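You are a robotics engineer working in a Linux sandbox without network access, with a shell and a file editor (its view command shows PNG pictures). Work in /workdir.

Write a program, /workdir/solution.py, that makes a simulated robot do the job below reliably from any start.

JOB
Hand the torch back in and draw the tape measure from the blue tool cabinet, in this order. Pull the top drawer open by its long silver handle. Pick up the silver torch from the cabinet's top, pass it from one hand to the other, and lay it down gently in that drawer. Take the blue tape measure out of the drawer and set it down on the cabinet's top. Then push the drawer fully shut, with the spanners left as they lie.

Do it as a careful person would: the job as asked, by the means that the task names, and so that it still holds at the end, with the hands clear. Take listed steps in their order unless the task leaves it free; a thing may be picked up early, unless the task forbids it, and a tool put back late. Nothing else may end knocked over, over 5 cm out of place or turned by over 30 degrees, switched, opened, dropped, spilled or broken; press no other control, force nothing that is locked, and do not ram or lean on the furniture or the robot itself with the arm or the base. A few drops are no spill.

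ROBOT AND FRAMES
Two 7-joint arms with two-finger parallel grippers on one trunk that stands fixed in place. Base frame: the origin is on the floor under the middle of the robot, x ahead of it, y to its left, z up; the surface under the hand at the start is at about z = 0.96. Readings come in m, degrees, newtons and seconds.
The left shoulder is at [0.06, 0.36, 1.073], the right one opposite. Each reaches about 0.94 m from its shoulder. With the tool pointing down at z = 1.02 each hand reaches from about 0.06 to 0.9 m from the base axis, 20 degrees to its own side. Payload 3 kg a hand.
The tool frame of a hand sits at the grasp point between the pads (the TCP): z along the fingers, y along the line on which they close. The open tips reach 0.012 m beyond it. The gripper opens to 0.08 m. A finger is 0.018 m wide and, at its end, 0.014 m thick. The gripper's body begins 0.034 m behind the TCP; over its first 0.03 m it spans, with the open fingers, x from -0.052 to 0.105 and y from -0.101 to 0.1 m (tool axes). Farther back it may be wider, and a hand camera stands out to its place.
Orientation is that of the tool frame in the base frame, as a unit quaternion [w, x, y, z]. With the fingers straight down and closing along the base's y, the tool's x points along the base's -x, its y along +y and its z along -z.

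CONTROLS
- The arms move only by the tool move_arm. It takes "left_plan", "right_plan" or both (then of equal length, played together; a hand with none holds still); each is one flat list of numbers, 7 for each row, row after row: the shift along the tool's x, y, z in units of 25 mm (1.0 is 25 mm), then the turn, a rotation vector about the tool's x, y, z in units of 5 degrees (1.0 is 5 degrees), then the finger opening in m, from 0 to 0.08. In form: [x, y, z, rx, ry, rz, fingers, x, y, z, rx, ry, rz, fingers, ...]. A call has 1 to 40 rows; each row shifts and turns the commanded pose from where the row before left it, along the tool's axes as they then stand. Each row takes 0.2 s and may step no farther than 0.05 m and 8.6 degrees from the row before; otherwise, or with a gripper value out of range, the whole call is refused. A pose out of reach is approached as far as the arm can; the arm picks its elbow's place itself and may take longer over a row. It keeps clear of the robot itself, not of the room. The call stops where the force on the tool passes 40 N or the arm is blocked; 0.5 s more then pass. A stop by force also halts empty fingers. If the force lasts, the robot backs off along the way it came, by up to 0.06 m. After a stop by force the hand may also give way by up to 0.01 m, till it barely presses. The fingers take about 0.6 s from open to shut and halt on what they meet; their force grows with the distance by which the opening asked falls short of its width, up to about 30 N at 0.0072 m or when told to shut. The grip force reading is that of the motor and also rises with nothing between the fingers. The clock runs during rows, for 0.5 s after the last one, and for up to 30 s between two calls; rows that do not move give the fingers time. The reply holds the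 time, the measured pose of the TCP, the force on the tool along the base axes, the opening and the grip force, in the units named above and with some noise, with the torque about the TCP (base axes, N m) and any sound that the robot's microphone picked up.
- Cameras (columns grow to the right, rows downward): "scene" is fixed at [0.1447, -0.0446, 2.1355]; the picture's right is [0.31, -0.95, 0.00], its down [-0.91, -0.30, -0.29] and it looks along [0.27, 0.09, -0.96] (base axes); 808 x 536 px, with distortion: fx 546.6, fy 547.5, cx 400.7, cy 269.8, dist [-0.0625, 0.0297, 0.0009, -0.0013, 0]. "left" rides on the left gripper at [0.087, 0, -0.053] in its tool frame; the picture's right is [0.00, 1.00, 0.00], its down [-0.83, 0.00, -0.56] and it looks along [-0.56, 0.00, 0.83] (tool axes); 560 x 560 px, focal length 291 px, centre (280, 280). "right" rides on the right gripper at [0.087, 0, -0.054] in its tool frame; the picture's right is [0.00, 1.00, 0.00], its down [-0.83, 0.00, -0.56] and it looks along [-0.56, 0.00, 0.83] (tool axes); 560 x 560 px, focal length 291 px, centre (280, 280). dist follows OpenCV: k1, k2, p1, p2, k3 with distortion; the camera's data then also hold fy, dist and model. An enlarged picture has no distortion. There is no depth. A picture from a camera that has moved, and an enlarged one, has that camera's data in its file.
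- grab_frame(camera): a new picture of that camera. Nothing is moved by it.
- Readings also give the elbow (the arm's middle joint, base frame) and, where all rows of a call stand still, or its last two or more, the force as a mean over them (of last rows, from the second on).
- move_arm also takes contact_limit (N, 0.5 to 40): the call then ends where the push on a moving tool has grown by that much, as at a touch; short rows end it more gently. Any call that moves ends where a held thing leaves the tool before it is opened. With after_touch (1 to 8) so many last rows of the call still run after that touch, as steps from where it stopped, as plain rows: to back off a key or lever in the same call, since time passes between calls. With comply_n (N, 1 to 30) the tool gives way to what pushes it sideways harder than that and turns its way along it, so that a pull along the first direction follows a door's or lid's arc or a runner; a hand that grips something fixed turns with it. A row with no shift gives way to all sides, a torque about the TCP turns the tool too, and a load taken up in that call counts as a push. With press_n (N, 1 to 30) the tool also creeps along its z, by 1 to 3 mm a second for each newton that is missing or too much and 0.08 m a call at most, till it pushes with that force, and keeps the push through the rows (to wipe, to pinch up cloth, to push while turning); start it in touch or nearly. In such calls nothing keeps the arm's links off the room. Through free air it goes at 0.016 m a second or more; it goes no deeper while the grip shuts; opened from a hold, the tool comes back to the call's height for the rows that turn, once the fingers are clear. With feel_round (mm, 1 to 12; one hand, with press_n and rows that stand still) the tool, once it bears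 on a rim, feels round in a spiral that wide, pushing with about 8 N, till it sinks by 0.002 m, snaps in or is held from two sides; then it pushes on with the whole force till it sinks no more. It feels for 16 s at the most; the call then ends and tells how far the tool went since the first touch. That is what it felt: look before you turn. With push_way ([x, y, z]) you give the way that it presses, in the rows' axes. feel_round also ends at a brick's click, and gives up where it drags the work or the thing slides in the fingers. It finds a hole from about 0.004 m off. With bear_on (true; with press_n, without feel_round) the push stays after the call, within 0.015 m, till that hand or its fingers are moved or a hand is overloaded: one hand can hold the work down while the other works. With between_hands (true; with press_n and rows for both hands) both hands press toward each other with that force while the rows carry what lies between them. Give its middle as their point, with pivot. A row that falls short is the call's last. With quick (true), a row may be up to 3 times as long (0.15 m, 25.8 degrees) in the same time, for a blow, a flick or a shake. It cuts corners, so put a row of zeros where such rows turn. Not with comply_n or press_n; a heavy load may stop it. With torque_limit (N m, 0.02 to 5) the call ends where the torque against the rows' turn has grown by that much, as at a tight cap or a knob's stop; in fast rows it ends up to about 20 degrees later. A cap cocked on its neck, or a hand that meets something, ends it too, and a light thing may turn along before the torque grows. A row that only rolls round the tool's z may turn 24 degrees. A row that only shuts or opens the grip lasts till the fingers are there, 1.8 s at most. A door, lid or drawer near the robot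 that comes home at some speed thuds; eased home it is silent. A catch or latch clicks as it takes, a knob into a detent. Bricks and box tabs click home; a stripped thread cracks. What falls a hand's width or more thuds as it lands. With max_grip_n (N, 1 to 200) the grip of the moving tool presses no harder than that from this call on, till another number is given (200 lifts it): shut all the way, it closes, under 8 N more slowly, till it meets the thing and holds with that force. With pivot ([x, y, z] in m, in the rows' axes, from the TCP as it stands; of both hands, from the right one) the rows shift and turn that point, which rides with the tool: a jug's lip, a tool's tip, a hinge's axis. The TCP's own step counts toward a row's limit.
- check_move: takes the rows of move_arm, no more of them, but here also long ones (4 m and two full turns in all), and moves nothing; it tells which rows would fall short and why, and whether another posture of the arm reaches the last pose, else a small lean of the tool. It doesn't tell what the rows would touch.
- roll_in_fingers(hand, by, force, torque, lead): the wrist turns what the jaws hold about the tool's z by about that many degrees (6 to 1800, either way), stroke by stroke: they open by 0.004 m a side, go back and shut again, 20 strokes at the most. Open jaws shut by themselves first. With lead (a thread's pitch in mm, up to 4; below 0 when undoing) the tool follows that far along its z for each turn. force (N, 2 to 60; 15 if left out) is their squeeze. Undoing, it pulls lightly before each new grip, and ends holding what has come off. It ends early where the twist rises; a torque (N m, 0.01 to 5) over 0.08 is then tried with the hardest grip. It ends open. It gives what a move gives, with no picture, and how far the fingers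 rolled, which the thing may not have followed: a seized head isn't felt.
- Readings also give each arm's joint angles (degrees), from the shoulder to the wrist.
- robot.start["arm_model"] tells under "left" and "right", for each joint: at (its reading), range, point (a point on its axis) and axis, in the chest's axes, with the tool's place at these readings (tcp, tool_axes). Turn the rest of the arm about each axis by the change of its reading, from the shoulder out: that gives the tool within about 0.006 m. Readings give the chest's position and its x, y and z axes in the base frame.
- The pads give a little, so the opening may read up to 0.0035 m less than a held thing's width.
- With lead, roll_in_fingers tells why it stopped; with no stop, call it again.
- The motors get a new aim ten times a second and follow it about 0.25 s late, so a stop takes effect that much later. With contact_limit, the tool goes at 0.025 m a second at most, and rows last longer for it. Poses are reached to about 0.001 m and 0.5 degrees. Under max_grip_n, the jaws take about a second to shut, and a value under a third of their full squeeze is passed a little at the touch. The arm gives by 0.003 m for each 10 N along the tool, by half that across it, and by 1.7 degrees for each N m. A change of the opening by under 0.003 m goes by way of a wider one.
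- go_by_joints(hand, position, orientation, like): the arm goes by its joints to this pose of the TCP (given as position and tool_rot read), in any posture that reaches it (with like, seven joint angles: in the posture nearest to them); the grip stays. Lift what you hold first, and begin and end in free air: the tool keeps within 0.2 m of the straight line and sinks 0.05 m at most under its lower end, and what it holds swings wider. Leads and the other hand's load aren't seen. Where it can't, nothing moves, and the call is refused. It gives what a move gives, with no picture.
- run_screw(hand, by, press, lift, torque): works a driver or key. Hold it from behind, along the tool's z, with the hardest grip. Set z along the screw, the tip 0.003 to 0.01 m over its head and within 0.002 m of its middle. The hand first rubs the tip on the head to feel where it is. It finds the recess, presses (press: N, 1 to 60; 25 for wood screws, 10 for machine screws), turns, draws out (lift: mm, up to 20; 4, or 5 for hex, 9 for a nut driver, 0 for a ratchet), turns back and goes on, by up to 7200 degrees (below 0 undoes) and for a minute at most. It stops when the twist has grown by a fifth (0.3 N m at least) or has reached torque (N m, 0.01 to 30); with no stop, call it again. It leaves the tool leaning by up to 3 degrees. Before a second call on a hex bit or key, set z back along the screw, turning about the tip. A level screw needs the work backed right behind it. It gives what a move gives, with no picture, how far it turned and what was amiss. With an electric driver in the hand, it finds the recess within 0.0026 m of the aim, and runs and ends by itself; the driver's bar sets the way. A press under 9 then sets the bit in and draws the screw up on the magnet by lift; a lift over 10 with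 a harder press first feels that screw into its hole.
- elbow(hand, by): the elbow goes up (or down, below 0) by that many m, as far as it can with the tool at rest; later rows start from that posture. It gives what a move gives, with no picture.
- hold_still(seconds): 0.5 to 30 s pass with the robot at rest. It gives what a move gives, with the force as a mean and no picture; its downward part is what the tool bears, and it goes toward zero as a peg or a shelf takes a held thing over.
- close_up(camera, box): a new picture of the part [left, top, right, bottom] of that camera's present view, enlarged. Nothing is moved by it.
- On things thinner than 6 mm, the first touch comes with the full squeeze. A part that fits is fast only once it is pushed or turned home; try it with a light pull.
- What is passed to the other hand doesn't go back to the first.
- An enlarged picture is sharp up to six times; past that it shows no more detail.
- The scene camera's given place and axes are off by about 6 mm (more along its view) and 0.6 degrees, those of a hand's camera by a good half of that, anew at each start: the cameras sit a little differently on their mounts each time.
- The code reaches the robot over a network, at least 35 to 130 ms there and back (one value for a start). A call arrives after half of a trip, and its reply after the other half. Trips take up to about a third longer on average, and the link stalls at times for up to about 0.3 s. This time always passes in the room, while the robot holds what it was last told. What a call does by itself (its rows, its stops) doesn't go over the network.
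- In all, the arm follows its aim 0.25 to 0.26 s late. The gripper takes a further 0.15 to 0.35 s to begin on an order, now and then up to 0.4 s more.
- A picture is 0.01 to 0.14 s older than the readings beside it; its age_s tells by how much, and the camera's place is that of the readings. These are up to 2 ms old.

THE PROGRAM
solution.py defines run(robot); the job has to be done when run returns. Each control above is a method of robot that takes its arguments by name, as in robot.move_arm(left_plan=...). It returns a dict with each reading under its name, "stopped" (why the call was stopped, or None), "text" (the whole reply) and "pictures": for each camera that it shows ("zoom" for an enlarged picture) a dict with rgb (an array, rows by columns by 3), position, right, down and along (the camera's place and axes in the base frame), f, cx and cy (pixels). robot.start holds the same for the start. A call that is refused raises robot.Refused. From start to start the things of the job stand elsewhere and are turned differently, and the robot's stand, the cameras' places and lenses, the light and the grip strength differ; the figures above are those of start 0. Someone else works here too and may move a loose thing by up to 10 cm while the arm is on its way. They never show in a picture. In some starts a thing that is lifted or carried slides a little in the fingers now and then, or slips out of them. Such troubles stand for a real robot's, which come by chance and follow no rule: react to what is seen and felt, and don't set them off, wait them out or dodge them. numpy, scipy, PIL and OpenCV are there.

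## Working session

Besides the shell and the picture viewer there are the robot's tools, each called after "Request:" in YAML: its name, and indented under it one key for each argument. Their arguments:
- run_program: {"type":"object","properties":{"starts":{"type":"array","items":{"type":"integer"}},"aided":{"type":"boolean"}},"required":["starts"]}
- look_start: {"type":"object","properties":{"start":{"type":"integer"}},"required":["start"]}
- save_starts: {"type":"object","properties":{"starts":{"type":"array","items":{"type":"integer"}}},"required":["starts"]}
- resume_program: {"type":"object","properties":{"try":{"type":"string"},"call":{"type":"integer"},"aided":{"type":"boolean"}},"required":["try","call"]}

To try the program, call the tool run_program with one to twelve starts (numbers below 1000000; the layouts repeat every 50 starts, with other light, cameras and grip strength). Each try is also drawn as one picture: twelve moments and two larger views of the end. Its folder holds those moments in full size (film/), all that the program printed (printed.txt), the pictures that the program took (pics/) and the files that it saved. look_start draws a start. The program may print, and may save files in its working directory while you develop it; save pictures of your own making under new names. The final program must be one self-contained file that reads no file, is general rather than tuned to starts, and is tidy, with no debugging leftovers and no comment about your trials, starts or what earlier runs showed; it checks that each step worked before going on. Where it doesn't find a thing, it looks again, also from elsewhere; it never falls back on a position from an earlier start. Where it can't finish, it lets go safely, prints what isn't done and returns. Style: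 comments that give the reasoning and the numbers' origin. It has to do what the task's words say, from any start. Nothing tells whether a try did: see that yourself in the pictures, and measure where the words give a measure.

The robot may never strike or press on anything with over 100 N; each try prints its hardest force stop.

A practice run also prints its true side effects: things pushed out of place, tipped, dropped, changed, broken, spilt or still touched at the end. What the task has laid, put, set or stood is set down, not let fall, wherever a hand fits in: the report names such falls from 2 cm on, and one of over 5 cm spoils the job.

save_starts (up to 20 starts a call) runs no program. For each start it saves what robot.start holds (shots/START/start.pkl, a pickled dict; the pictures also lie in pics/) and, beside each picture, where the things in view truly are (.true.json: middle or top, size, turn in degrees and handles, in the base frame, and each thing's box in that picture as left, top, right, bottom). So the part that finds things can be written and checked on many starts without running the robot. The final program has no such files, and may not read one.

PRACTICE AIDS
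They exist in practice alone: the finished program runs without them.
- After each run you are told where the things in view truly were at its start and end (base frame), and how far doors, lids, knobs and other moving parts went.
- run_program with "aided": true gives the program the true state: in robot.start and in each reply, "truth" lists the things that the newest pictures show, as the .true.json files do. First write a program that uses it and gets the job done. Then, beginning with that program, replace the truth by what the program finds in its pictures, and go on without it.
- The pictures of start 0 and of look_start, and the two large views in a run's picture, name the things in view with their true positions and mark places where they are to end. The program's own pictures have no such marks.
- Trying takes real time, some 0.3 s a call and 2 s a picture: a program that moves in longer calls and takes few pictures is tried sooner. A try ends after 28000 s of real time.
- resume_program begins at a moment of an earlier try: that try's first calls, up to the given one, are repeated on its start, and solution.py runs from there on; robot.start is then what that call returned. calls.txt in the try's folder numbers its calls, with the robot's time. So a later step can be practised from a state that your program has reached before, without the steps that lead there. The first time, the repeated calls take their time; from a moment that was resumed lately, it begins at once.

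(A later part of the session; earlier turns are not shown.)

```bash
cd /workdir; sed -n 331,560p dev/src/p3_model.py; cat dev/src/p4_arms.py
```

```text
    for end in sorted(ends, key=winding):
        paths = (overhead(end, rise, corner) for rise in (None, 0, 0.04, 0.1, 0.17, 0.25)
                 for corner in ((0.5, 0.5), (0, 1), (1, 0)))
        yield from islice((path for path in paths if passage.least_gap(path, 0.018) >= min(0.025, at_ends)), 1)
        # Between tall things, or with the arm stretched or folded, the corners have to be searched for.
        for _ in range(2):
            row, _ = search(lambda rows: passage.cost(bent(end, rows), 0.035), np.zeros(18),
                            [0.05, 0.05, 0.04, 5, 5, 12] * 3, count=64)
            if passage.least_gap(bent(end, row)[0], 0.01) >= min(0.012, at_ends):
                yield bent(end, row)[0]


def looking(eye, target, down):
    """The stance that puts the hand's camera at eye, with target just above the fingers in its picture."""
    sight = unit(np.subtract(target, eye))
    right = unit(np.cross(down, sight))
    camera = np.eye(4)
    camera[:3, :3], camera[:3, 3] = np.column_stack([right, np.cross(sight, right), sight]), eye
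    in_tool = shift(*CAMERA_AT)
    in_tool[:3, :3] = CAMERA_AXES
    # The fingers begin 14 degrees under the picture's middle.
    return stance_of(camera @ turn(x=-12) @ np.linalg.inv(in_tool))


# ---------------------------------------------------------------- grasps and places

# The middle of the pads lies this far beyond the TCP.
PAD = shift(z=0.0035)
# Where the torch is held: by the head, or by the barrel well clear of its switch.  They are
# far enough apart for two hands.  Station, width, and the turn that puts the camera outward.
HEAD, BARREL = (0.058, 0.044, 180), (-0.025, 0.030, 0)

# A way to take a thing.  At frame's origin the pads close along its y, from above if nothing
# is changed.  face: how far along x and z they may be shifted before they are off the thing.
# slack: the shift along x and z, the pitch, roll and skew that each cost 1.
Pinch = namedtuple("Pinch", "frame width face slack")
# A pinch as a hand can make it.  firm: it is near enough the middle to carry the thing by.
Grasp = namedtuple("Grasp", "cost hand stance opening load firm")


def pinches(name, pose):
    if name == "torch":
        return [Pinch(pose @ shift(station) @ turn(z=camera), width, (0.015, 0.01), (0.005, 0.004, 30, 30, 3))
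                for station, width, camera in (HEAD, BARREL)]
    # The tape measure can be taken across either of its level axes, best by its two broad faces.
    return [Pinch(flat_pose([*pose[:2, 3], heading(pose[:3, axis]) + flip], pose[2, 3]), 2 * TAPE_HALF[axis],
                  (0.036, 0.031) if axis == 1 else (0.019, 0.017), (0.02, 0.02, 70, 10, 20))
            for axis in range(3) if abs(pose[2, axis]) < 0.5 for flip in (-90, 90)]


def pinching(pinch, rows):
    along, up, pitch, roll, skew = np.moveaxis(rows, -1, 0)
    return (pinch.frame @ shift(along, 0, up) @ turn(z=skew) @ turn(x=roll) @ turn(y=pitch)
            @ DOWN @ np.linalg.inv(PAD))


def off_middle(pinch, rows):
    """How far the pads are along and up the face, as shares of it.  A skew takes one of them further."""
    along = np.abs(rows[..., 0]) + pinch.width / 2 * np.abs(np.sin(np.radians(rows[..., 4])))
    return along / pinch.face[0], rows[..., 1] / pinch.face[1]


def grasps(world, hand, name):
    """The best grasps of each kind that leave the hand clear of everything."""
    pose, found = world.things[name], []
    rest = shift(*-pose[:2, 3], -level_of(pose)) @ pose
    for pinch in pinches(name, pose):
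        # From above; and near or under the cabinet's top also from the front, with the camera uppermost.
        seeds = [(0, 0, 0, 0, 0)]
        if pose[2, 3] < RAIL_Z and pose[0, 3] > -0.06 and pinch.frame[0, 0] < -0.2:
            seeds += [(0.5 * pinch.face[0], 0.003, 50, 0, 0), (0.8 * pinch.face[0], 0.003, 72, 0, 0)]
        spread = 0.7 * np.minimum(pinch.slack, (0.012, 0.008, 15, 10, 12))
        # Wide jaws forgive more, narrow ones fit in more places.
        for opening, handicap in {min(WIDE, pinch.width + 0.016): 0.3, min(WIDE, pinch.width + 0.036): 0}.items():
            def cost(rows):
                poses, off = pinching(pinch, rows), np.hypot(*off_middle(pinch, rows))
                return (crowding(world.gaps(hand, poses, opening)) + world.strain(hand, poses)
                        + ((rows / pinch.slack) ** 2).sum(1) + 25 * np.maximum(0, off - 0.9))

            for seed in seeds:
                row, value = search(cost, seed, spread, rounds=18, count=56)
                tool = pinching(pinch, row)
                # The hand comes in under a force limit, so where there is no other way it may all but graze things.
                if world.gaps(hand, tool, opening).min() >= 0.001 and np.hypot(*off_middle(pinch, row)) < 1:
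                    # As the jaws shut they turn the thing square to the pads.
                    load = Load(name, np.linalg.inv(pinching(pinch, row * [1, 1, 1, 0, 0])) @ pose, pinch.width, rest)
                    firm = off_middle(pinch, row)[0] < 0.65 and abs(row[4]) < 20
                    found.append(Grasp(value + handicap + (0 if firm else 2) + (pinch.width > 0.06), hand,
                                       stance_of(tool), opening, load, firm))
    return found


def shunt(world, hand, stance, load):
    """A path that draws the load over the drawer's floor towards the open, or None if it can't gain 0.015."""
    passage = Passage(world, hand, stance, load.width, load)
    middle = (pose_of(stance) @ load.grip)[:3, 3]

    def paths(rows):
        step = shift(middle[0] + rows[:, 0], middle[1] + rows[:, 1]) @ turn(z=rows[:, 2]) @ shift(*-middle[:2])
        end = stance_of(step @ pose_of(stance), stance[5])
        return np.stack([0 * end + stance, 0 * end + stance + 0.002 * UP, end + 0.002 * UP, end], 1)

    def cost(rows):
        # From above it can be taken once it is 0.08 clear of the top and of the drawer's sides.
        u, v = (middle[:2] + rows[:, :2]).T
        to_go = np.abs(u + 0.08) + np.maximum(0, np.abs(v) - DRAWER_HALF + 0.08)
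        return passage.cost(paths(rows), 0.008) + to_go / 0.04

    row, _ = search(cost, [-0.03, 0, 0], [0.025, 0.02, 8], count=48)
    path = paths(row[None])[0]
    return path if np.hypot(*row[:2]) > 0.015 and passage.least_gap(path, 0.006) >= 0.002 else None


def release_opening(load):
    return min(WIDE, load.width + 0.02)


def places(world, hand, load, area, resting, seeds, spread, wish):
    """(stance, pose of the thing) for setting the load down within the area, the best first.

    resting turns rows of parameters into poses of the thing; wish is a cost for those poses.
    """
    def gaps(things):
        own = world.load_gaps(load.name, things)
        # What it is to rest on has to be under it.
        spots = things[:, :2, 3]
        own[..., 0 if things[0, 2, 3] > RAIL_Z else 1] = np.minimum(spots - area[::2], area[1::2] - spots).min(1)
        return np.minimum(own, world.gaps(hand, things @ np.linalg.inv(load.grip), release_opening(load)))

    def cost(rows):
        things = resting(rows)
        return crowding(gaps(things), 0.025) + world.strain(hand, things @ np.linalg.inv(load.grip)) + wish(things)

    seeds = np.array(seeds, float)
    fits = sorted((search(cost, seed, spread, count=48) for seed in seeds[np.argsort(cost(seeds))[:8]]),
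                  key=lambda fit: fit[1])
    things = resting(np.array([row for row, _ in fits]))
    return [(stance_of(thing @ np.linalg.inv(load.grip)), thing)
            for thing, gap in zip(things, gaps(things).min(1)) if gap >= LEAST_GAP]


def torch_places(world, hand, load):
    """In the open part of the drawer, out of the way to the tape measure, and lengthwise so that it won't roll."""
    tape = world.things.get("tape")

    def resting(rows):
        return lying_torch(rows[:, :3], FLOOR_Z) @ turn(x=rows[:, 3])

    def wish(things):
        under_top = things[:, 0, 3] + 0.0835 * np.abs(things[:, 0, 0]) + 0.03
        cost = 2 * things[:, 1, 0] ** 2 + np.maximum(0, under_top) / 0.03
        if tape is not None:
            apart = things[:, :2, 3] - tape[:2, 3]
            cost += 2 * np.exp(-(apart[:, 1] / 0.12) ** 2) + 2 * np.exp(-(apart ** 2).sum(1) / 0.15 ** 2)
        return cost

    seeds = lattice(np.linspace(0.09 - world.opening, 0, 4), np.arange(-0.24, 0.25, 0.04), [0, 180], [0])
    return places(world, hand, load, world.drawer_area(0), resting, seeds, [0.015, 0.015, 5, 6], wish)


def top_places(world, hand, load, tool):
    """Near the middle of the top, and turned little from how the hand at this pose holds it."""
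    def resting(rows):
        # Only the torch lies the same when it is rolled.
        return flat_pose(rows[:, :3], MAT_Z) @ load.rest @ turn(x=rows[:, 3] * (load.name == "torch"))

    def wish(things):
        turned = wrapped(heading((things @ np.linalg.inv(load.rest))[:, :3, 0]) - now) / 180
        return (((things[:, :2, 3] - (0.4 * DEPTH, 0)) / (0.1, 0.15)) ** 2).sum(1) + turned ** 2

    now = spot_under(load, tool)[2]
    seeds = lattice(np.linspace(0.07, DEPTH - 0.07, 4), np.linspace(-0.22, 0.22, 12), now + np.arange(0, 360, 45), [0])
    return places(world, hand, load, TOP_AREA, resting, seeds, [0.015, 0.015, 12, 15], wish)


def free_part(load):
    """The part of a held torch that the other hand can take."""
    held_at = np.linalg.inv(load.grip)[0, 3]
    apart = HEAD[0] - BARREL[0]
    if held_at > 0.02:
        return (min(BARREL[0], held_at - apart), *BARREL[1:])
    return (np.clip(held_at + apart, HEAD[0], 0.072), *HEAD[1:])


def taking_over(torch, part, roll, pitch):
    """The pose of a hand that takes this part of a torch, rolled round it from its upper side."""
    station, _, camera = part
    return torch @ shift(station) @ turn(x=roll) @ turn(z=camera) @ turn(y=pitch) @ DOWN @ np.linalg.inv(PAD)


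def torch_held_by(part, pitch=0):
    return Load("torch", np.linalg.inv(taking_over(np.eye(4), part, 0, pitch)), part[1], lying_torch([0, 0, 0], 0))


def meetings(world, giver, load, part):
    """(giver's stance, taker's roll, taker's pitch) for passing the torch, the best first.

    Each hand leans in from its own side, about a quarter turn from the other.  They meet
    low over the mat, where a torch that slips has not far to fall.
    """
    taker = OTHER[giver]
    balls = hand_balls(giver, WIDE), hand_balls(taker, WIDE)

    def poses(rows):
        torch = shift(*rows[:, :3].T) @ turn(z=rows[:, 3]) @ turn(y=rows[:, 4]) @ turn(x=rows[:, 5])
        return torch @ np.linalg.inv(load.grip), taking_over(torch, part, rows[:, 6], rows[:, 7])

    def cost(rows):
        giving, taking = poses(rows)
        a, b = (placed(pose, each[:, :3]).astype(np.float32) for pose, each in zip((giving, taking), balls))
        apart = np.linalg.norm(a[:, :, None] - b[:, None], axis=-1) - balls[0][:, 3:] - balls[1][:, 3]
        total = crowding(apart.min((1, 2))[:, None], 0.02) + crowding(world.gaps(giver, giving, WIDE, load), 0.03)
        for hand, pose in ((giver, giving), (taker, taking)):
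            away = pose @ shift(z=-0.09)
            total += world.strain(hand, pose) + world.strain(hand, away) + crowding(world.gaps(hand, away, WIDE), 0.03)
        total += crowding(world.gaps(taker, taking, WIDE), 0.03)
        past_middle = np.maximum(0, np.abs(rows[:, :2] - (DEPTH / 2, 0)) - (0.08, 0.15)) / 0.06
        return (total + (past_middle ** 2).sum(1) + (rows[:, 2] - MAT_Z) / 0.05 + (rows[:, 4] / 20) ** 2
                + ((np.abs(rows[:, 6]) - 85) / 15) ** 2 + (rows[:, 7] / 15) ** 2)

    towards = heading(np.array([DEPTH / 2, 0, 0]) - (world.shoulders["left"] + world.shoulders["right"]) / 2)
    fits = []
    for ahead in (1, -1):
        for swing in (-25, 0, 25):
            lean = 45 * MIRROR[giver] * ahead
            seed = [0.17, 0.08, MAT_Z + 0.1, towards + swing + 90 * (1 - ahead), 0, -lean, 2 * lean, 0]
            fits.append(search(cost, seed, [0.04, 0.05, 0.01, 8, 4, 6, 4, 4], rounds=10, count=40))
    return [(stance_of(poses(row[None])[0][0]), row[6], row[7]) for row, _ in sorted(fits, key=lambda fit: fit[1])]


# ---------------------------------------------------------------- the robot

class Stuck(Exception):
    """A step could not be done; the text says why."""


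class OutOfReach(Stuck):
    """No hand can get at the thing."""


class Dropped(Stuck):
    """The thing has left the fingers."""


class Arms:
    """The robot's controls in terms of stances in the working frame."""

    def __init__(self, robot):
        self.robot, self.reply = robot, robot.start
        self.from_base = np.eye(4)
        self.opening = dict.fromkeys(HANDS, WIDE)      # as last asked for
        self.load = dict.fromkeys(HANDS)
        # Rows start from the commanded pose, which no reading gives, so it is kept here.
        self.at = {hand: stance_of(self.pose(hand)) for hand in HANDS}
        self.mount = {hand: camera_mount(robot.start["pictures"][hand], self.pose(hand), self.width(hand))
                      for hand in HANDS}

    def reframe(self, spot):
        """Work from now on in the frame that lies at this spot of the present one."""
        step = np.linalg.inv(flat_pose(spot, 0))
        self.from_base = step @ self.from_base
        self.at = {hand: stance_of(step @ pose_of(at), at[5]) for hand, at in self.at.items()}

    def shoulders(self):
        start = self.robot.start
        chest = shift(*start["chest position"])
        return {hand: placed(self.from_base @ chest, start["arm_model"][hand]["point"])[0] for hand in HANDS}

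    def pose(self, hand):
        w, x, y, z = self.reply[hand + "_tool_rot"]
        pose = shift(*self.reply[hand + "_position"])
        pose[:3, :3] = Rotation.from_quat([x, y, z, w]).as_matrix()
        return self.from_base @ pose

    def width(self, hand):
        return self.reply[hand + "_gripper_width"]

    def outfit(self, hand):
        """How far apart the fingers are, and what they hold."""
        load = self.load[hand]
        return load.width if load else self.opening[hand], load

    def plan(self, hand, stances):
        poses = pose_of(stances)
        steps = np.linalg.inv(poses[:-1]) @ poses[1:]
        rows = np.column_stack([steps[:, :3, 3] / 0.025, turn_of(steps) / 5, np.full(len(steps), self.opening[hand])])
        return {hand + "_plan": rows.ravel().tolist()}

    def can_follow(self, hand, path):
        for size in (1, 1.5, 2.5, 4):
            stances = dense([self.at[hand], *path], 0.06 * size, 15 * size)
            if len(stances) <= 41:
                break
        try:
            return "every row is in reach" in self.robot.check_move(**self.plan(hand, stances))["text"]
        except self.robot.Refused:
            return False

    def move(self, hand, path, step=0.035, touch=None):
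        """Follow the path, step metres in each row of 0.2 s.  False if the hand didn't get to its end.

        With touch (N) the hand creeps, and stops where it meets that force.
        """
        stances = dense([self.at[hand], *path], step, min(8, 400 * step))
        limit = {"contact_limit": touch} if touch else {}
        for first in range(0, len(stances) - 1, 40):
            part = stances[first:first + 41]
            self.reply = self.robot.move_arm(**self.plan(hand, part), **limit)
            arrived = not self.reply["stopped"] and "out of reach" not in self.reply["text"]
            self.at[hand] = part[-1] if arrived else self.stance_near(hand, part)
            self.check_loads()
            if not arrived:
                return False
        return True

    def move_folded(self, hand, goal, step):
        """A tightly folded arm may be taken for blocked; it then goes on under a force limit."""
        return self.move(hand, [goal], step) or self.move(hand, [goal], 0.004, touch=20)

    def swing(self, hand, stance, posture):
        """Go by the joints to this stance, in the posture nearest to the given one."""
        pose = np.linalg.inv(self.from_base) @ pose_of(stance)
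        x, y, z, w = Rotation.from_matrix(pose[:3, :3]).as_quat().tolist()
        try:
            self.reply = self.robot.go_by_joints(hand=hand, position=pose[:3, 3].tolist(),
                                                 orientation=[w, x, y, z], like=posture)
        except self.robot.Refused:
            return False
        self.at[hand] = self.stance_near(hand, stance[None]) if self.reply["stopped"] else stance
        return not self.reply["stopped"]

    def raise_elbow(self, hand, height):
        """Left to itself the elbow drifts down and out, towards the walls and the joints' stops."""
        lack = height - self.reply[hand + "_elbow"][2]
        if lack > 0.04:
            self.reply = self.robot.elbow(hand=hand, by=float(lack))
            self.check_loads()

    def stance_near(self, hand, stances):
        """The measured stance, with its yaw counted like that of the nearest of these."""
        pose = self.pose(hand)
        errors = np.linalg.inv(pose) @ pose_of(stances)
        distance = np.linalg.norm(errors[:, :3, 3], axis=1) + 0.002 * np.linalg.norm(turn_of(errors), axis=1)
        return stance_of(pose, stances[np.argmin(distance), 5])

    def check_loads(self):
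        for hand, load in self.load.items():
            # Both things are at least 0.028 thick, so jaws this near shut hold neither.
            if load and self.width(hand) < 0.015:
                self.load[hand] = None
                raise Dropped(f"the {load.name} slipped out of the {hand} hand")

    def set_fingers(self, hand, opening):
        """Open or shut the fingers and return the width that they come to."""
        self.opening[hand] = float(opening)
        self.reply = self.robot.move_arm(**self.plan(hand, [self.at[hand]] * 4))
        if self.reply["stopped"]:
            self.at[hand] = self.stance_near(hand, self.at[hand][None])
        return self.width(hand)

    def view(self, hand, near=None, size=0.12):
        """A picture from the hand; with near, an enlarged one of what lies within size of that point."""
        if near is None:
            picture = self.robot.grab_frame(camera=hand)["pictures"][hand]
        else:
            x, y, depth = (placed(np.linalg.inv(self.pose(hand)), [near])[0] - CAMERA_AT) @ CAMERA_AXES
            lens = self.robot.start["pictures"][hand]
            side, depth = len(lens["rgb"]), max(depth, 0.03)
            half = min(lens["f"] * size / depth, side / 2)
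            middle = np.clip(side / 2 + lens["f"] * np.array([x, y]) / depth, half, side - half)
            box = [int(edge) for edge in (*middle - half, *middle + half)]
            picture = self.robot.close_up(camera=hand, box=box)["pictures"]["zoom"]
        view = View(picture, self.from_base, self.mount[hand])
        for each in HANDS:
            balls = hand_balls(each, self.width(each))
            if each == hand:
                # Of its own hand a camera sees the fingers and the front of the body.
                balls = balls[(balls[:, 0] < 0.02) & (balls[:, 2] > -0.05)]
            view.blank(np.column_stack([placed(self.pose(each), balls[:, :3]), balls[:, 3]]))
        return view
```

```bash
cd /workdir; sed -n 1,310p dev/src/p5_job.py
```

```text
# ---------------------------------------------------------------- the job

FIND = {"torch": find_torch, "tape": find_tape}
SCORE = {"torch": torch_score, "tape": tape_score}
# Fits of a lower quality than this are taken for chance likenesses.  Each figure lies
# between what the thing itself scores and what the mat, the rim or a spanner does.
SURE = {"torch": 0.5, "tape": 0.28, "oil can": 0.4, "jug": 0.2, "cabinet": 0.3}
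# To confirm a thing at the very place where it was seen.  From close by the fingers hide much of the tape measure.
STILL_THERE = {"torch": 0.5, "tape": 0.15}
# How far a thing can slide down between the pads and still be held: its half height and half a pad.
LONGEST_SLIDE = {"torch": 0.024, "tape": 0.048}
# The foot of the post that carries the scene camera, in base axes.
ROBOT_POST = (-0.16, 0, 0)
# From a pinch on the handle: back off it, and up over all that stands on the cabinet.
OFF_HANDLE = np.array([-0.03 * INWARD, -0.03 * INWARD + 0.345 * UP])
# Joint angles for a level hand, with the wrist turned over, and for one that points down.
# Left to itself the arm may bend the wrist the other way, where it soon meets its stop.
LEVEL_POSTURE = [40, -30, 15, 150, -110, 50, 40]
UPRIGHT_POSTURE = [-30, -30, 0, 110, 0, 95, -10]


class Job:
    def __init__(self, robot):
        self.arms = Arms(robot)
        self.world = None
        # The hands that may work at the drawer.  The right one has the first turn at the handle,
        # where the elbow swings back and outward, because on the left the wall is near.
        self.hands = ("right", "left")
        self.on_handle = None       # the hand that holds the handle
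        self.passed_to = None       # the hand that has taken the torch over

    # ------------------------------------------------------------ getting about

    def route(self, hand, way):
        """A clear path to where the way begins, and the way as it goes on from there; None if out of reach."""
        arms = self.arms
        world = self.world.with_hand(arms.pose(OTHER[hand]), arms.load[OTHER[hand]])
        for path in free_routes(world, hand, arms.at[hand], way[0], *arms.outfit(hand)):
            onward = np.array(way) + (path[-1] - way[0])
            if arms.can_follow(hand, [*path[1:], *onward[1:]]):
                return path, onward
        return None

    def go(self, hand, way):
        """Move to the beginning of the way and return the way; None if that or the way can't be done."""
        arms, route = self.arms, self.route(hand, way)
        if route is None:
            return None
        path, way = route
        stances = dense(path, 0.035, 8)
        for first in range(1, len(stances), 12):
            if not arms.move(hand, stances[first:first + 12]):
                return None
            arms.raise_elbow(hand, self.world.wrist(hand, pose_of(arms.at[hand]))[2][2])
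        return way if len(way) == 1 or arms.can_follow(hand, way[1:]) else None

    def parking(self, hand):
        """Stances high up on the hand's own side, out of the other's way and view."""
        shoulders = self.world.shoulders
        ahead = heading(shoulders["left"] - shoulders["right"]) - 90
        bearing = wrapped(heading(-(shoulders["left"] + shoulders["right"])) - ahead)
        for outward, reach in ((35, 0.38), (20, 0.42), (50, 0.42)):
            angle = ahead + np.clip(bearing + MIRROR[hand] * outward, -90, 90)
            spot = placed(flat_pose([*shoulders[hand][:2], angle], 1.3), [(reach, 0, 0)])[0]
            yield np.r_[spot, 0, 0, angle - 20 * MIRROR[hand]]

    def park(self, hand):
        arms = self.arms
        for stance in self.parking(hand):
            if np.linalg.norm((stance - arms.at[hand])[:3]) < 0.01 or self.go(hand, [stance]) is not None:
                # An upper arm that has passed the vertical leaves two joints half a turn off, near their stops.
                if abs(arms.reply[hand + "_joint angles"][2]) > 90 and not arms.load[hand]:
                    arms.swing(hand, arms.at[hand], UPRIGHT_POSTURE)
                return
        raise Stuck(f"the {hand} hand could not be moved aside")

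    def leave(self, hand):
        """Bring the hand up out from among things."""
        arms = self.arms
        if arms.load[hand]:
            arms.move(hand, [arms.at[hand] + 0.005 * UP], step=0.003)
        way = way_out(self.world, hand, arms.at[hand], *arms.outfit(hand))
        if way is None or not arms.move(hand, way[1:], step=0.01):
            raise Stuck(f"the {hand} hand found no clear way out")

    # ------------------------------------------------------------ looking

    def view(self, hand, **enlarged):
        view = self.arms.view(hand, **enlarged)
        view.screens = self.world.screens()
        return view

    def view_from(self, hand, eyes, target):
        """A list with a picture of the target from the first of these places that the hand can get to."""
        for eye in eyes:
            stance = looking(eye, target, down=[1, 0, 1])
            if (self.world.gaps(hand, pose_of(stance), WIDE).min() > 0.02
                    and self.world.strain(hand, pose_of(stance)) < 2 and self.go(hand, [stance]) is not None):
                return [self.view(hand)]
        return []

    def views_of_top(self, hands, sideways=0.15):
        """One picture from the left by the first hand, and one from the right by the second."""
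        views = []
        for hand, v in zip(hands, (sideways, -sideways)):
            eyes = [(u, v + shunt, z) for u, z in ((0, 1.38), (-0.1, 1.36), (-0.2, 1.33)) for shunt in (0, -v, v)]
            views += self.view_from(hand, eyes, (0.2, 0.6 * v, MAT_Z))
        return views

    def views_of_drawer(self, hand):
        """Pictures one by one: two of the open part from above, then low ones under the top."""
        front = -self.world.opening
        for v in (0.12, -0.12):
            eyes = [(front + u, v + shunt, 1.25) for u in (0.03, 0.1, -0.05) for shunt in (0, -0.5 * v)]
            yield self.view_from(hand, eyes, (front / 2 + 0.02, 0.7 * v, FLOOR_Z))
        for v in (-0.15, 0.15, 0):
            eyes = [(u, v, z) for u, z in ((-0.19, 1.02), (-0.22, 1.06), (-0.16, 1.08))]
            yield self.view_from(hand, eyes, (0.03, v, FLOOR_Z))

    def survey(self):
        """Find the cabinet, take its frame for the working one, and find what stands on it."""
        arms, pictures = self.arms, self.arms.robot.start["pictures"]
        spot = find_cabinet([View(pictures["scene"], np.eye(4))]
                            + [View(pictures[hand], np.eye(4), arms.mount[hand]) for hand in HANDS])
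        for yaw in (0, 40):
            if spot is None:
                # Look again from higher up, and then more to the sides.
                for hand in HANDS:
                    arms.move(hand, [np.r_[0.4, 0.25 * MIRROR[hand], 1.4, 0, -10, yaw * MIRROR[hand]]])
                spot = find_cabinet([arms.view(hand) for hand in HANDS])
        if spot is None:
            raise Stuck("the cabinet was not found")
        arms.reframe(spot)
        # Until the top has been seen, the hands keep above anything that could stand on it.
        self.world = World(arms.shoulders())
        for hand in HANDS:
            arms.move(hand, [arms.at[hand] + max(0, 1.27 - arms.at[hand][2]) * UP])
        for sideways in (0.15, 0.22):
            views = self.views_of_top(HANDS, sideways)
            spot, quality = refine_cabinet(views) if views else (None, 0)
            if quality > SURE["cabinet"]:
                break
        else:
            raise Stuck("the cabinet's rim could not be made out")
        arms.reframe(spot)
        self.world.shoulders = arms.shoulders()
        for view in views:
            view.reframe(spot)
        self.note_top(views)

    def note_top(self, views):
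        things = self.world.things
        for name, (pose, quality) in (("oil can", find_oil_can(views)), ("jug", find_jug(views)),
                                      ("torch", find_torch(views, TOP_AREA, MAT_Z))):
            if quality > SURE[name]:
                things[name] = pose

    def look_in_drawer(self, hand):
        """Find the spanners and the tape measure."""
        world, views = self.world, []
        for count, view in enumerate(self.views_of_drawer(hand)):
            views += view
            if count > 0 and view:
                pose, quality = find_tape(views, world.drawer_area(0.015), FLOOR_Z)
                # Under the top it is worth a low look even if a part of it has been seen.
                if quality > SURE["tape"] and (pose[0, 3] < 0 or count > 2):
                    world.things["tape"] = pose
                    break
        world.spanners = find_spanners(views, world.drawer_area(0.01)) if views else []

    # ------------------------------------------------------------ the drawer

    def room_for_drawer(self, working):
        """How far the drawer can come out before it gets near the foot of an arm, with these arms at work.

        The foot reaches 0.093 from its axis at the front panel's lower edge.  At the handle's height it
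        reaches 0.057, but on one side, which a parked arm keeps outward, 0.087.  A few mm are kept clear.
        """
        for opening in np.arange(0.05, TRAVEL - 0.004, 0.001):
            for hand, (u, v, _) in self.world.shoulders.items():
                handle, panel = (HANDLE_U, HANDLE_HALF, 0.093 if hand in working else 0.062), (0, 0.32, 0.095)
                for front, half, radius in (handle, panel):
                    if np.hypot(max(0, front - opening - u), max(0, abs(v) - half)) < radius:
                        return opening - 0.001
        return opening

    def handle_pinches(self, hand, opening):
        """Stances for pinching the handle from above and below, the best for sliding it to this opening first."""
        world = self.world
        pinches = np.array([[HANDLE_U - world.opening, v, HANDLE_Z, 0, -90, -90 * MIRROR[hand]]
                            for v in np.arange(0.025 - HANDLE_HALF, HANDLE_HALF - 0.024, 0.02)])
        # The wrist, 0.207 behind the TCP, has to pass between the robot's post and the arm's own shoulder.
        # Within 0.23 of the shoulder the elbow comes to its stop.
        back = np.linspace(0, opening - world.opening, 12) + 0.207 + 0.03
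        wrists = pinches[:, None, :2] - back[:, None] * [1, 0]
        to_post, to_shoulder = (np.linalg.norm(wrists - point[:2], axis=-1).min(1)
                                for point in (placed(self.arms.from_base, [ROBOT_POST])[0], world.shoulders[hand]))
        cost = np.abs(to_shoulder - 0.31) + 3 * np.maximum(0, 0.12 - to_post)
        return [pinches[k] for k in np.argsort(cost) if to_shoulder[k] > 0.23][:8]

    def grip_handle(self, opening):
        arms, world = self.arms, self.world
        for hand in self.hands:
            for each in HANDS:
                self.park(each)
            arms.opening[hand] = 0.06
            for pinch in self.handle_pinches(hand, opening):
                way, end = pinch + OFF_HANDLE, pinch + (world.opening - opening) * INWARD
                if not (arms.swing(hand, way[1], LEVEL_POSTURE)
                        and arms.can_follow(hand, [way[0], pinch, end, *end + OFF_HANDLE])):
                    continue
                if arms.move(hand, [way[0] + 0.15 * UP]) and arms.move(hand, way[:1], step=0.015):
                    # Only the handle's front lip has its full thickness.  Pads that miss it try further out and in.
                    for depth in (0, -0.006, 0.006):
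                        if (arms.move(hand, [pinch + depth * INWARD], touch=8)
                                and abs(arms.set_fingers(hand, 0) - HANDLE_THICK) < 0.004):
                            self.on_handle = hand
                            return
                        arms.set_fingers(hand, 0.06)
                arms.move(hand, way, step=0.015)
            arms.swing(hand, next(self.parking(hand)), UPRIGHT_POSTURE)
        raise Stuck("the drawer's handle could not be gripped")

    def slide_drawer(self, opening):
        """Move the drawer, by the hand on its handle, to this opening or till it meets something."""
        arms, world, hand = self.arms, self.world, self.on_handle
        start, was = arms.at[hand], world.opening
        shut = arms.pose(hand)[0, 3] + was
        # Slowly through the catch in the first and last 0.02 m, and where it comes near the robot.
        # The force limits lie well over the runners' 3 N and the catch's 10 N.
        if opening > was:
            legs = (max(was, 0.02), 0.004, None), (max(was, opening - 0.03), 0.008, None), (opening, 0.003, 10)
        else:
            legs = (min(was, 0.025), 0.008, None), (opening, 0.002, 20)
        for out, step, touch in legs:
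            goal = start + (was - out) * INWARD
            if touch:
                arms.move(hand, [goal], step, touch)
            elif not arms.move_folded(hand, goal, step):
                # An arm that has jammed needs some of its way back before it can come off the handle.
                arms.move(hand, [arms.at[hand] + np.clip(start[0] - arms.at[hand][0], -0.08, 0.08) * INWARD], 0.008)
                break
        world.slide_drawer(shut - arms.pose(hand)[0, 3])
        # The hand's travel is the drawer's only if the handle is still between the pads.
        if arms.width(hand) < HANDLE_THICK / 2:
            raise Stuck("the drawer's handle slipped out of the fingers")

    def release_handle(self):
        arms, hand = self.arms, self.on_handle
        if hand:
            arms.set_fingers(hand, 0.06)
            self.on_handle, way = None, arms.at[hand] + OFF_HANDLE
            if not all(arms.move_folded(hand, goal, step)
                       for goal, step in ((way[0], 0.01), (way[0] + 0.1 * UP, 0.015), (way[1], 0.035))):
                self.leave(hand)
            arms.opening[hand] = WIDE
            self.swing_back(hand)

    def swing_back(self, hand):
        """From high over the handle to the parking place, with the hand pointing down again."""
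        arms = self.arms
        # Between the post and the other arm there may be no room for that; the hand then comes forward first.
        for u in np.linspace(arms.at[hand][0], HANDLE_U + OFF_HANDLE[1, 0], 3):
            arms.move(hand, [np.r_[u, arms.at[hand][1], HANDLE_Z + OFF_HANDLE[1, 2], arms.at[hand][3:]]])
            if any(arms.swing(hand, stance, UPRIGHT_POSTURE) for stance in self.parking(hand)):
                return
        self.park(hand)

    def move_drawer(self, opening, tolerance, beyond=0.0):
        for _ in range(3):
            self.grip_handle(opening - beyond)
            self.slide_drawer(opening - beyond)
            self.release_handle()
            if abs(self.world.opening - opening) < tolerance:
                return
        raise Stuck(f"the drawer stopped {self.world.opening:.3f} m out")

    def open_drawer(self):
        self.move_drawer(self.room_for_drawer(HANDS), 0.02)

    def open_further(self):
        """Win a little more room by leaving the rest of the job to one arm.  False if none is to be had."""
        hand = max(self.hands, key=lambda hand: self.room_for_drawer([hand]))
        if len(self.hands) == 1 or self.room_for_drawer([hand]) < self.world.opening + 0.004:
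            return False
        self.hands = (hand,)
        self.move_drawer(self.room_for_drawer([hand]), 0.02)
        return True

    def shut_drawer(self):
        # The opening is known to some 0.003.  Aiming twice that past shut brings the drawer up against
        # its stop, with some 20 N as the arm gives 0.003 for each 10 N; there the hand falls short.
        self.move_drawer(0, 0.005, beyond=0.006)

    # ------------------------------------------------------------ picking up and setting down

    def look_for(self, name, hand):
        """Search the top and the drawer for a thing that isn't where it was thought to be."""
        world = self.world
        world.things.pop(name, None)
        self.park(OTHER[hand])
        self.arms.opening[hand] = WIDE

        def sightings(sideways):
            views = self.views_of_top((hand, hand), sideways)
            if views:
                yield FIND[name](views, TOP_AREA, MAT_Z)
            views = []
            for view in self.views_of_drawer(hand):
                views += view
```

```bash
cd /workdir; sed -n 311,620p dev/src/p5_job.py
```

```text
                if view:
                    yield FIND[name](views, world.drawer_area(0.015), FLOOR_Z)

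        for sideways in (0.15, 0.24):
            best = None, -np.inf
            for sighting in sightings(sideways):
                best = max(best, sighting, key=lambda fit: fit[1])
                # A doubtful fit is only taken once everywhere else has been looked at.
                if best[1] > SURE[name] + 0.2:
                    break
            if self.note(name, *best):
                return
        raise Stuck(f"the {name} was not found")

    def note(self, name, pose, quality):
        if quality > SURE[name]:
            self.world.things[name] = pose
        return quality > SURE[name]

    def look_again(self, hand, name):
        """Bring a thing's place up to date from where the hand is; it is forgotten if it has gone.

        A picture in which most of its place is hidden changes nothing.
        """
        world = self.world
        pose = world.things[name]
        views = [self.view(hand, near=pose[:3, 3], size=0.12 if name == "torch" else 0.07)]
        if np.isfinite(views[0].read("light", placed(pose, CARRIED_BALLS[name][:, :3]))).mean() < 0.6:
            return

        def nearby(rows):
            middle = pose[:3, 3]
            return shift(rows[..., 0], rows[..., 1]) @ shift(*middle) @ turn(z=rows[..., 2]) @ shift(*-middle) @ pose

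        row, cost = search(lambda rows: -SCORE[name](views, nearby(rows)), [0, 0, 0], [0.003, 0.003, 3], count=48)
        if -cost > STILL_THERE[name] and np.hypot(*row[:2]) < 0.006 and abs(row[2]) < 8:
            world.things[name] = nearby(row)
            return
        # Someone may have moved it by up to 0.1.
        del world.things[name]
        level = level_of(pose)
        whole = TOP_AREA if level == MAT_Z else world.drawer_area(0.015)
        area = np.clip(pose[:2, 3:] + [-0.12, 0.12], *np.reshape(whole, (2, 2)).T[..., None]).ravel()
        self.note(name, *FIND[name]([self.view(hand), *views], area, level))

    def reach_for(self, name, hands):
        """Take one of the hands to the beginning of its way to the best grasp.  Returns both, or None."""
        world, arms = self.world, self.arms
        choice = [grasp for hand in hands for grasp in grasps(world, hand, name)]
        for grasp in sorted(choice, key=lambda grasp: grasp.cost):
            way = way_out(world, grasp.hand, grasp.stance, grasp.opening)
            if way is not None:
                self.park(OTHER[grasp.hand])
                arms.opening[grasp.hand] = grasp.opening
                way = self.go(grasp.hand, way[::-1])
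                if way is not None:
                    return grasp, way
        return None

    def close_in(self, grasp, way):
        """Go down the way, watching the thing, and shut the fingers on it.  Backs out if that fails.

        The open jaws leave at least 0.008 to each side, so a shift up to that is followed; after a
        larger one the grasp is planned anew.  The width that they come to tells whether they hold it.
        """
        world, arms, hand, name = self.world, self.arms, grasp.hand, grasp.load.name
        planned, done, correction = world.things[name], [], np.zeros(6)
        for stance in way[1:]:
            if not done or np.linalg.norm(arms.at[hand][:3] - done[-1][:3]) > 0.015:
                self.look_again(hand, name)
            if name not in world.things:
                break
            correction[:2] = (world.things[name] - planned)[:2, 3]
            turned = np.linalg.norm(turn_of(np.linalg.inv(planned) @ world.things[name]))
            if np.linalg.norm(correction) > 0.008 or turned > 8:
                break
            done.append(arms.at[hand])
            # A touch in the last few millimetres needn't spoil the grasp.
            if (not arms.move(hand, [stance + correction], step=0.005, touch=6)
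                    and np.linalg.norm((arms.at[hand] - way[-1] - correction)[:3]) > 0.005):
                del world.things[name]
                break
        else:
            del world.things[name]
            # At first only a little past its width: jaws that miss an edge would drive the thing away.
            excess = arms.set_fingers(hand, grasp.load.width - 0.011) - grasp.load.width
            if excess > -0.008 and (excess < 0.008 or not grasp.firm):
                arms.load[hand] = grasp.load._replace(width=arms.set_fingers(hand, 0))
                return True
            arms.set_fingers(hand, grasp.opening)
        arms.move(hand, done[::-1], step=0.01)
        return False

    def pick_up(self, name, hands):
        """Returns the hand that has lifted the thing."""
        arms = self.arms
        for _ in range(8):
            if name not in self.world.things:
                self.look_for(name, hands[0])
            # The search for grasps is a random one, so it is worth repeating even if it finds none.
            approach = self.reach_for(name, hands)
            if approach is None or not self.close_in(*approach):
                continue
            grasp = approach[0]
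            hand, load = grasp.hand, arms.load[grasp.hand]
            # What could only be caught by its edge is first drawn into the open, for a better grip.
            path = None if grasp.firm or grasp.stance[2] > RAIL_Z else shunt(self.world, hand, arms.at[hand], load)
            if path is None:
                self.leave(hand)
                return hand
            arms.move(hand, path[1:], step=0.004, touch=8)
            self.release(hand, flat_pose(spot_under(load, arms.pose(hand)), FLOOR_Z) @ load.rest)
        raise OutOfReach(f"no hand could get hold of the {name} where it lies")

    def measure_torch(self, giver):
        """Update how the torch sits in the giver's fingers, from the other hand's side view of it.

        True if it has slid so far that the meeting has to be planned anew.
        """
        load, tool = self.arms.load[giver], self.arms.pose(giver)
        views = [self.view(OTHER[giver])]

        def grips(rows):
            # Between flat pads it can shift two ways and turn about the line on which they close.
            return PAD @ shift(rows[..., 0], 0, rows[..., 1]) @ turn(y=rows[..., 2]) @ np.linalg.inv(PAD) @ load.grip

        def score(rows):
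            # Of two fits that are nearly as good, the one with less sliding is the likelier.
            slid = np.linalg.norm(rows / (0.01, 0.005, 10), axis=1)
            return torch_score(views, tool @ grips(rows), 0.002) - 0.03 * slid

        grid = lattice(np.arange(-0.03, 0.031, 0.003), np.arange(-0.009, 0.013, 0.003), np.arange(-40, 41, 4))
        row, quality = best_fits(score, grid, [0.002, 0.002, 2], tries=3)[0]
        if quality > 0.3:
            self.arms.load[giver] = load._replace(grip=grips(row))
        return quality > 0.3 and bool(np.any(np.abs(row) > (0.01, 0.008, 10)))

    def release(self, hand, pose):
        """Let go of the load, which rests at this pose; come up, and see where it lies."""
        arms, load = self.arms, self.arms.load[hand]
        arms.load[hand] = None
        arms.set_fingers(hand, release_opening(load))
        self.world.things[load.name] = pose
        self.leave(hand)
        arms.opening[hand] = WIDE
        self.look_again(hand, load.name)

    def set_down(self, hand, find_places):
        """Set the load down at the best place that can be reached, and bring the hand up again."""
        world, arms = self.world, self.arms
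        for _ in range(5):
            load = arms.load[hand]
            for stance, pose in find_places(load):
                way = way_out(world, hand, stance + 0.006 * UP, load.width, load)
                way = None if way is None else self.go(hand, way[::-1])
                if way is not None:
                    break
            else:
                continue
            # Down till the surface is felt, with little more than the thing's own weight.  What has
            # sagged in the fingers touches early with one end, and a little more force levels it.
            if arms.move(hand, way[1:], step=0.005, touch=4):
                arms.move(hand, [way[-1] - 0.014 * UP], step=0.0015, touch=3)
            if arms.at[hand][2] > way[-1][2]:
                arms.move(hand, [arms.at[hand] + (way[-1][2] - 0.008 - arms.at[hand][2]) * UP], step=0.0015, touch=5)
            # A touch that is earlier than sliding can explain is with something else.
            off = arms.at[hand] - (way[-1] - 0.006 * UP)
            if off[2] > LONGEST_SLIDE[load.name] or np.hypot(*off[:2]) > 0.012:
                self.leave(hand)
                continue
            self.release(hand, pose)
            return
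        raise Stuck(f"the {arms.load[hand].name} could not be set down")

    def set_on_top(self, hand):
        self.set_down(hand, lambda load: top_places(self.world, hand, load, self.arms.pose(hand)))

    # ------------------------------------------------------------ the torch and the tape measure

    def pass_torch(self, giver):
        world, arms, taker = self.world, self.arms, OTHER[giver]
        for _ in range(4):
            self.park(taker)
            arms.opening[taker] = WIDE
            part = free_part(arms.load[giver])
            for stance, roll, pitch in meetings(world, giver, arms.load[giver], part):
                if self.go(giver, [stance]) is None:
                    continue
                taking = taking_over(arms.pose(giver) @ arms.load[giver].grip, part, roll, pitch)
                way = self.go(taker, stance_of(taking @ shift(z=np.array([-0.09, 0]))))
                if way is not None:
                    break
            else:
                continue
            if self.measure_torch(giver):
                continue
            torch = arms.pose(giver) @ arms.load[giver].grip
            taking = taking_over(torch, part, roll, pitch)
            if (arms.move(taker, [stance_of(taking, way[1][5])], step=0.005, touch=5)
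                    and abs(arms.set_fingers(taker, 0) - part[1]) < 0.006):
                arms.load[giver], arms.load[taker] = None, torch_held_by(part, pitch)
                arms.set_fingers(giver, WIDE)
                self.passed_to = taker
                arms.move(giver, [stance_of(pose_of(arms.at[giver]) @ shift(z=-0.09), arms.at[giver][5])], step=0.015)
                self.park(giver)
                return
            arms.set_fingers(taker, WIDE)
            arms.move(taker, way[:1], step=0.015)
        raise Stuck("the torch could not be passed to the other hand")

    def after_drop(self, why):
        print(f"Looking again: {why}.")
        for hand in HANDS:
            # Jaws that have snapped shut are opened only once they are clear of everything.
            self.arms.opening[hand] = WIDE if self.arms.width(hand) > 0.015 else 0.02
            if self.arms.at[hand][2] < 1.1:
                self.leave(hand)

    def lies_at(self, name, level, hand):
        """Whether the thing lies at this level.  The hand looks for it if its place isn't known."""
        if name not in self.world.things:
            self.look_for(name, hand)
        return level_of(self.world.things[name]) == level

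    def hand_in_torch(self):
        world = self.world
        self.look_in_drawer("right")
        # What has been passed can't be passed back, so it is only picked up if it can be got in.
        if not any(torch_places(world, hand, torch_held_by(part)) for hand in HANDS for part in (HEAD, BARREL)):
            raise Stuck(f"the drawer has room to come out only {world.opening:.2f} m, too little to lay the torch in")
        for _ in range(10):
            try:
                # Once it has been passed, only the hand that took it touches it again.
                hand = self.pick_up("torch", (self.passed_to,) if self.passed_to else HANDS)
                if not self.passed_to:
                    self.pass_torch(hand)
                self.set_down(self.passed_to, lambda load: torch_places(world, self.passed_to, load))
            except Dropped as why:
                self.after_drop(why)
                continue
            except OutOfReach as why:
                if not (self.passed_to and self.lies_at("torch", FLOOR_Z, self.passed_to)):
                    raise
                print(f"The torch is in the drawer, but fell there instead of being laid down: {why}.")
            if self.lies_at("torch", FLOOR_Z, self.passed_to):
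                return
        raise Stuck("the torch could not be laid in the drawer")

    def draw_tape(self):
        world = self.world
        if "tape" not in world.things or not any(grasp.firm for hand in HANDS for grasp in grasps(world, hand, "tape")):
            self.open_further()
        for _ in range(10):
            try:
                self.set_on_top(self.pick_up("tape", self.hands))
            except Dropped as why:
                self.after_drop(why)
                continue
            except OutOfReach as why:
                if self.lies_at("tape", MAT_Z, self.hands[0]):
                    print(f"The tape measure is on the top, but fell there instead of being set down: {why}.")
                elif not self.open_further():
                    raise
            if self.lies_at("tape", MAT_Z, self.hands[0]):
                return
        raise Stuck("the tape measure could not be set down on the top")

    def let_go(self):
        """After a step has failed: put down what is held, and take the hands clear."""
        arms = self.arms
        self.release_handle()
        for hand in HANDS:
            if arms.at[hand][2] < RIM_Z + 0.05:
                self.leave(hand)
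        for hand in HANDS:
            if arms.load[hand]:
                self.park(OTHER[hand])
                self.set_on_top(hand)
        for hand in HANDS:
            self.park(hand)


def run(robot):
    job = Job(robot)
    steps = [("find the cabinet", job.survey), ("open the drawer", job.open_drawer),
             ("pass the torch on and lay it in the drawer", job.hand_in_torch),
             ("set the tape measure on the top", job.draw_tape), ("shut the drawer", job.shut_drawer)]
    for count, (_, step) in enumerate(steps):
        try:
            step()
        except (Stuck, robot.Refused) as why:
            print(f"Stopped: {why}.  Not done: {'; '.join(name for name, _ in steps[count:])}.")
            try:
                # Till the cabinet has been found the hands stay high and empty.
                if count:
                    job.let_go()
            except (Stuck, robot.Refused) as trouble:
                print(f"The hands could not be taken clear: {trouble}.")
            return
```

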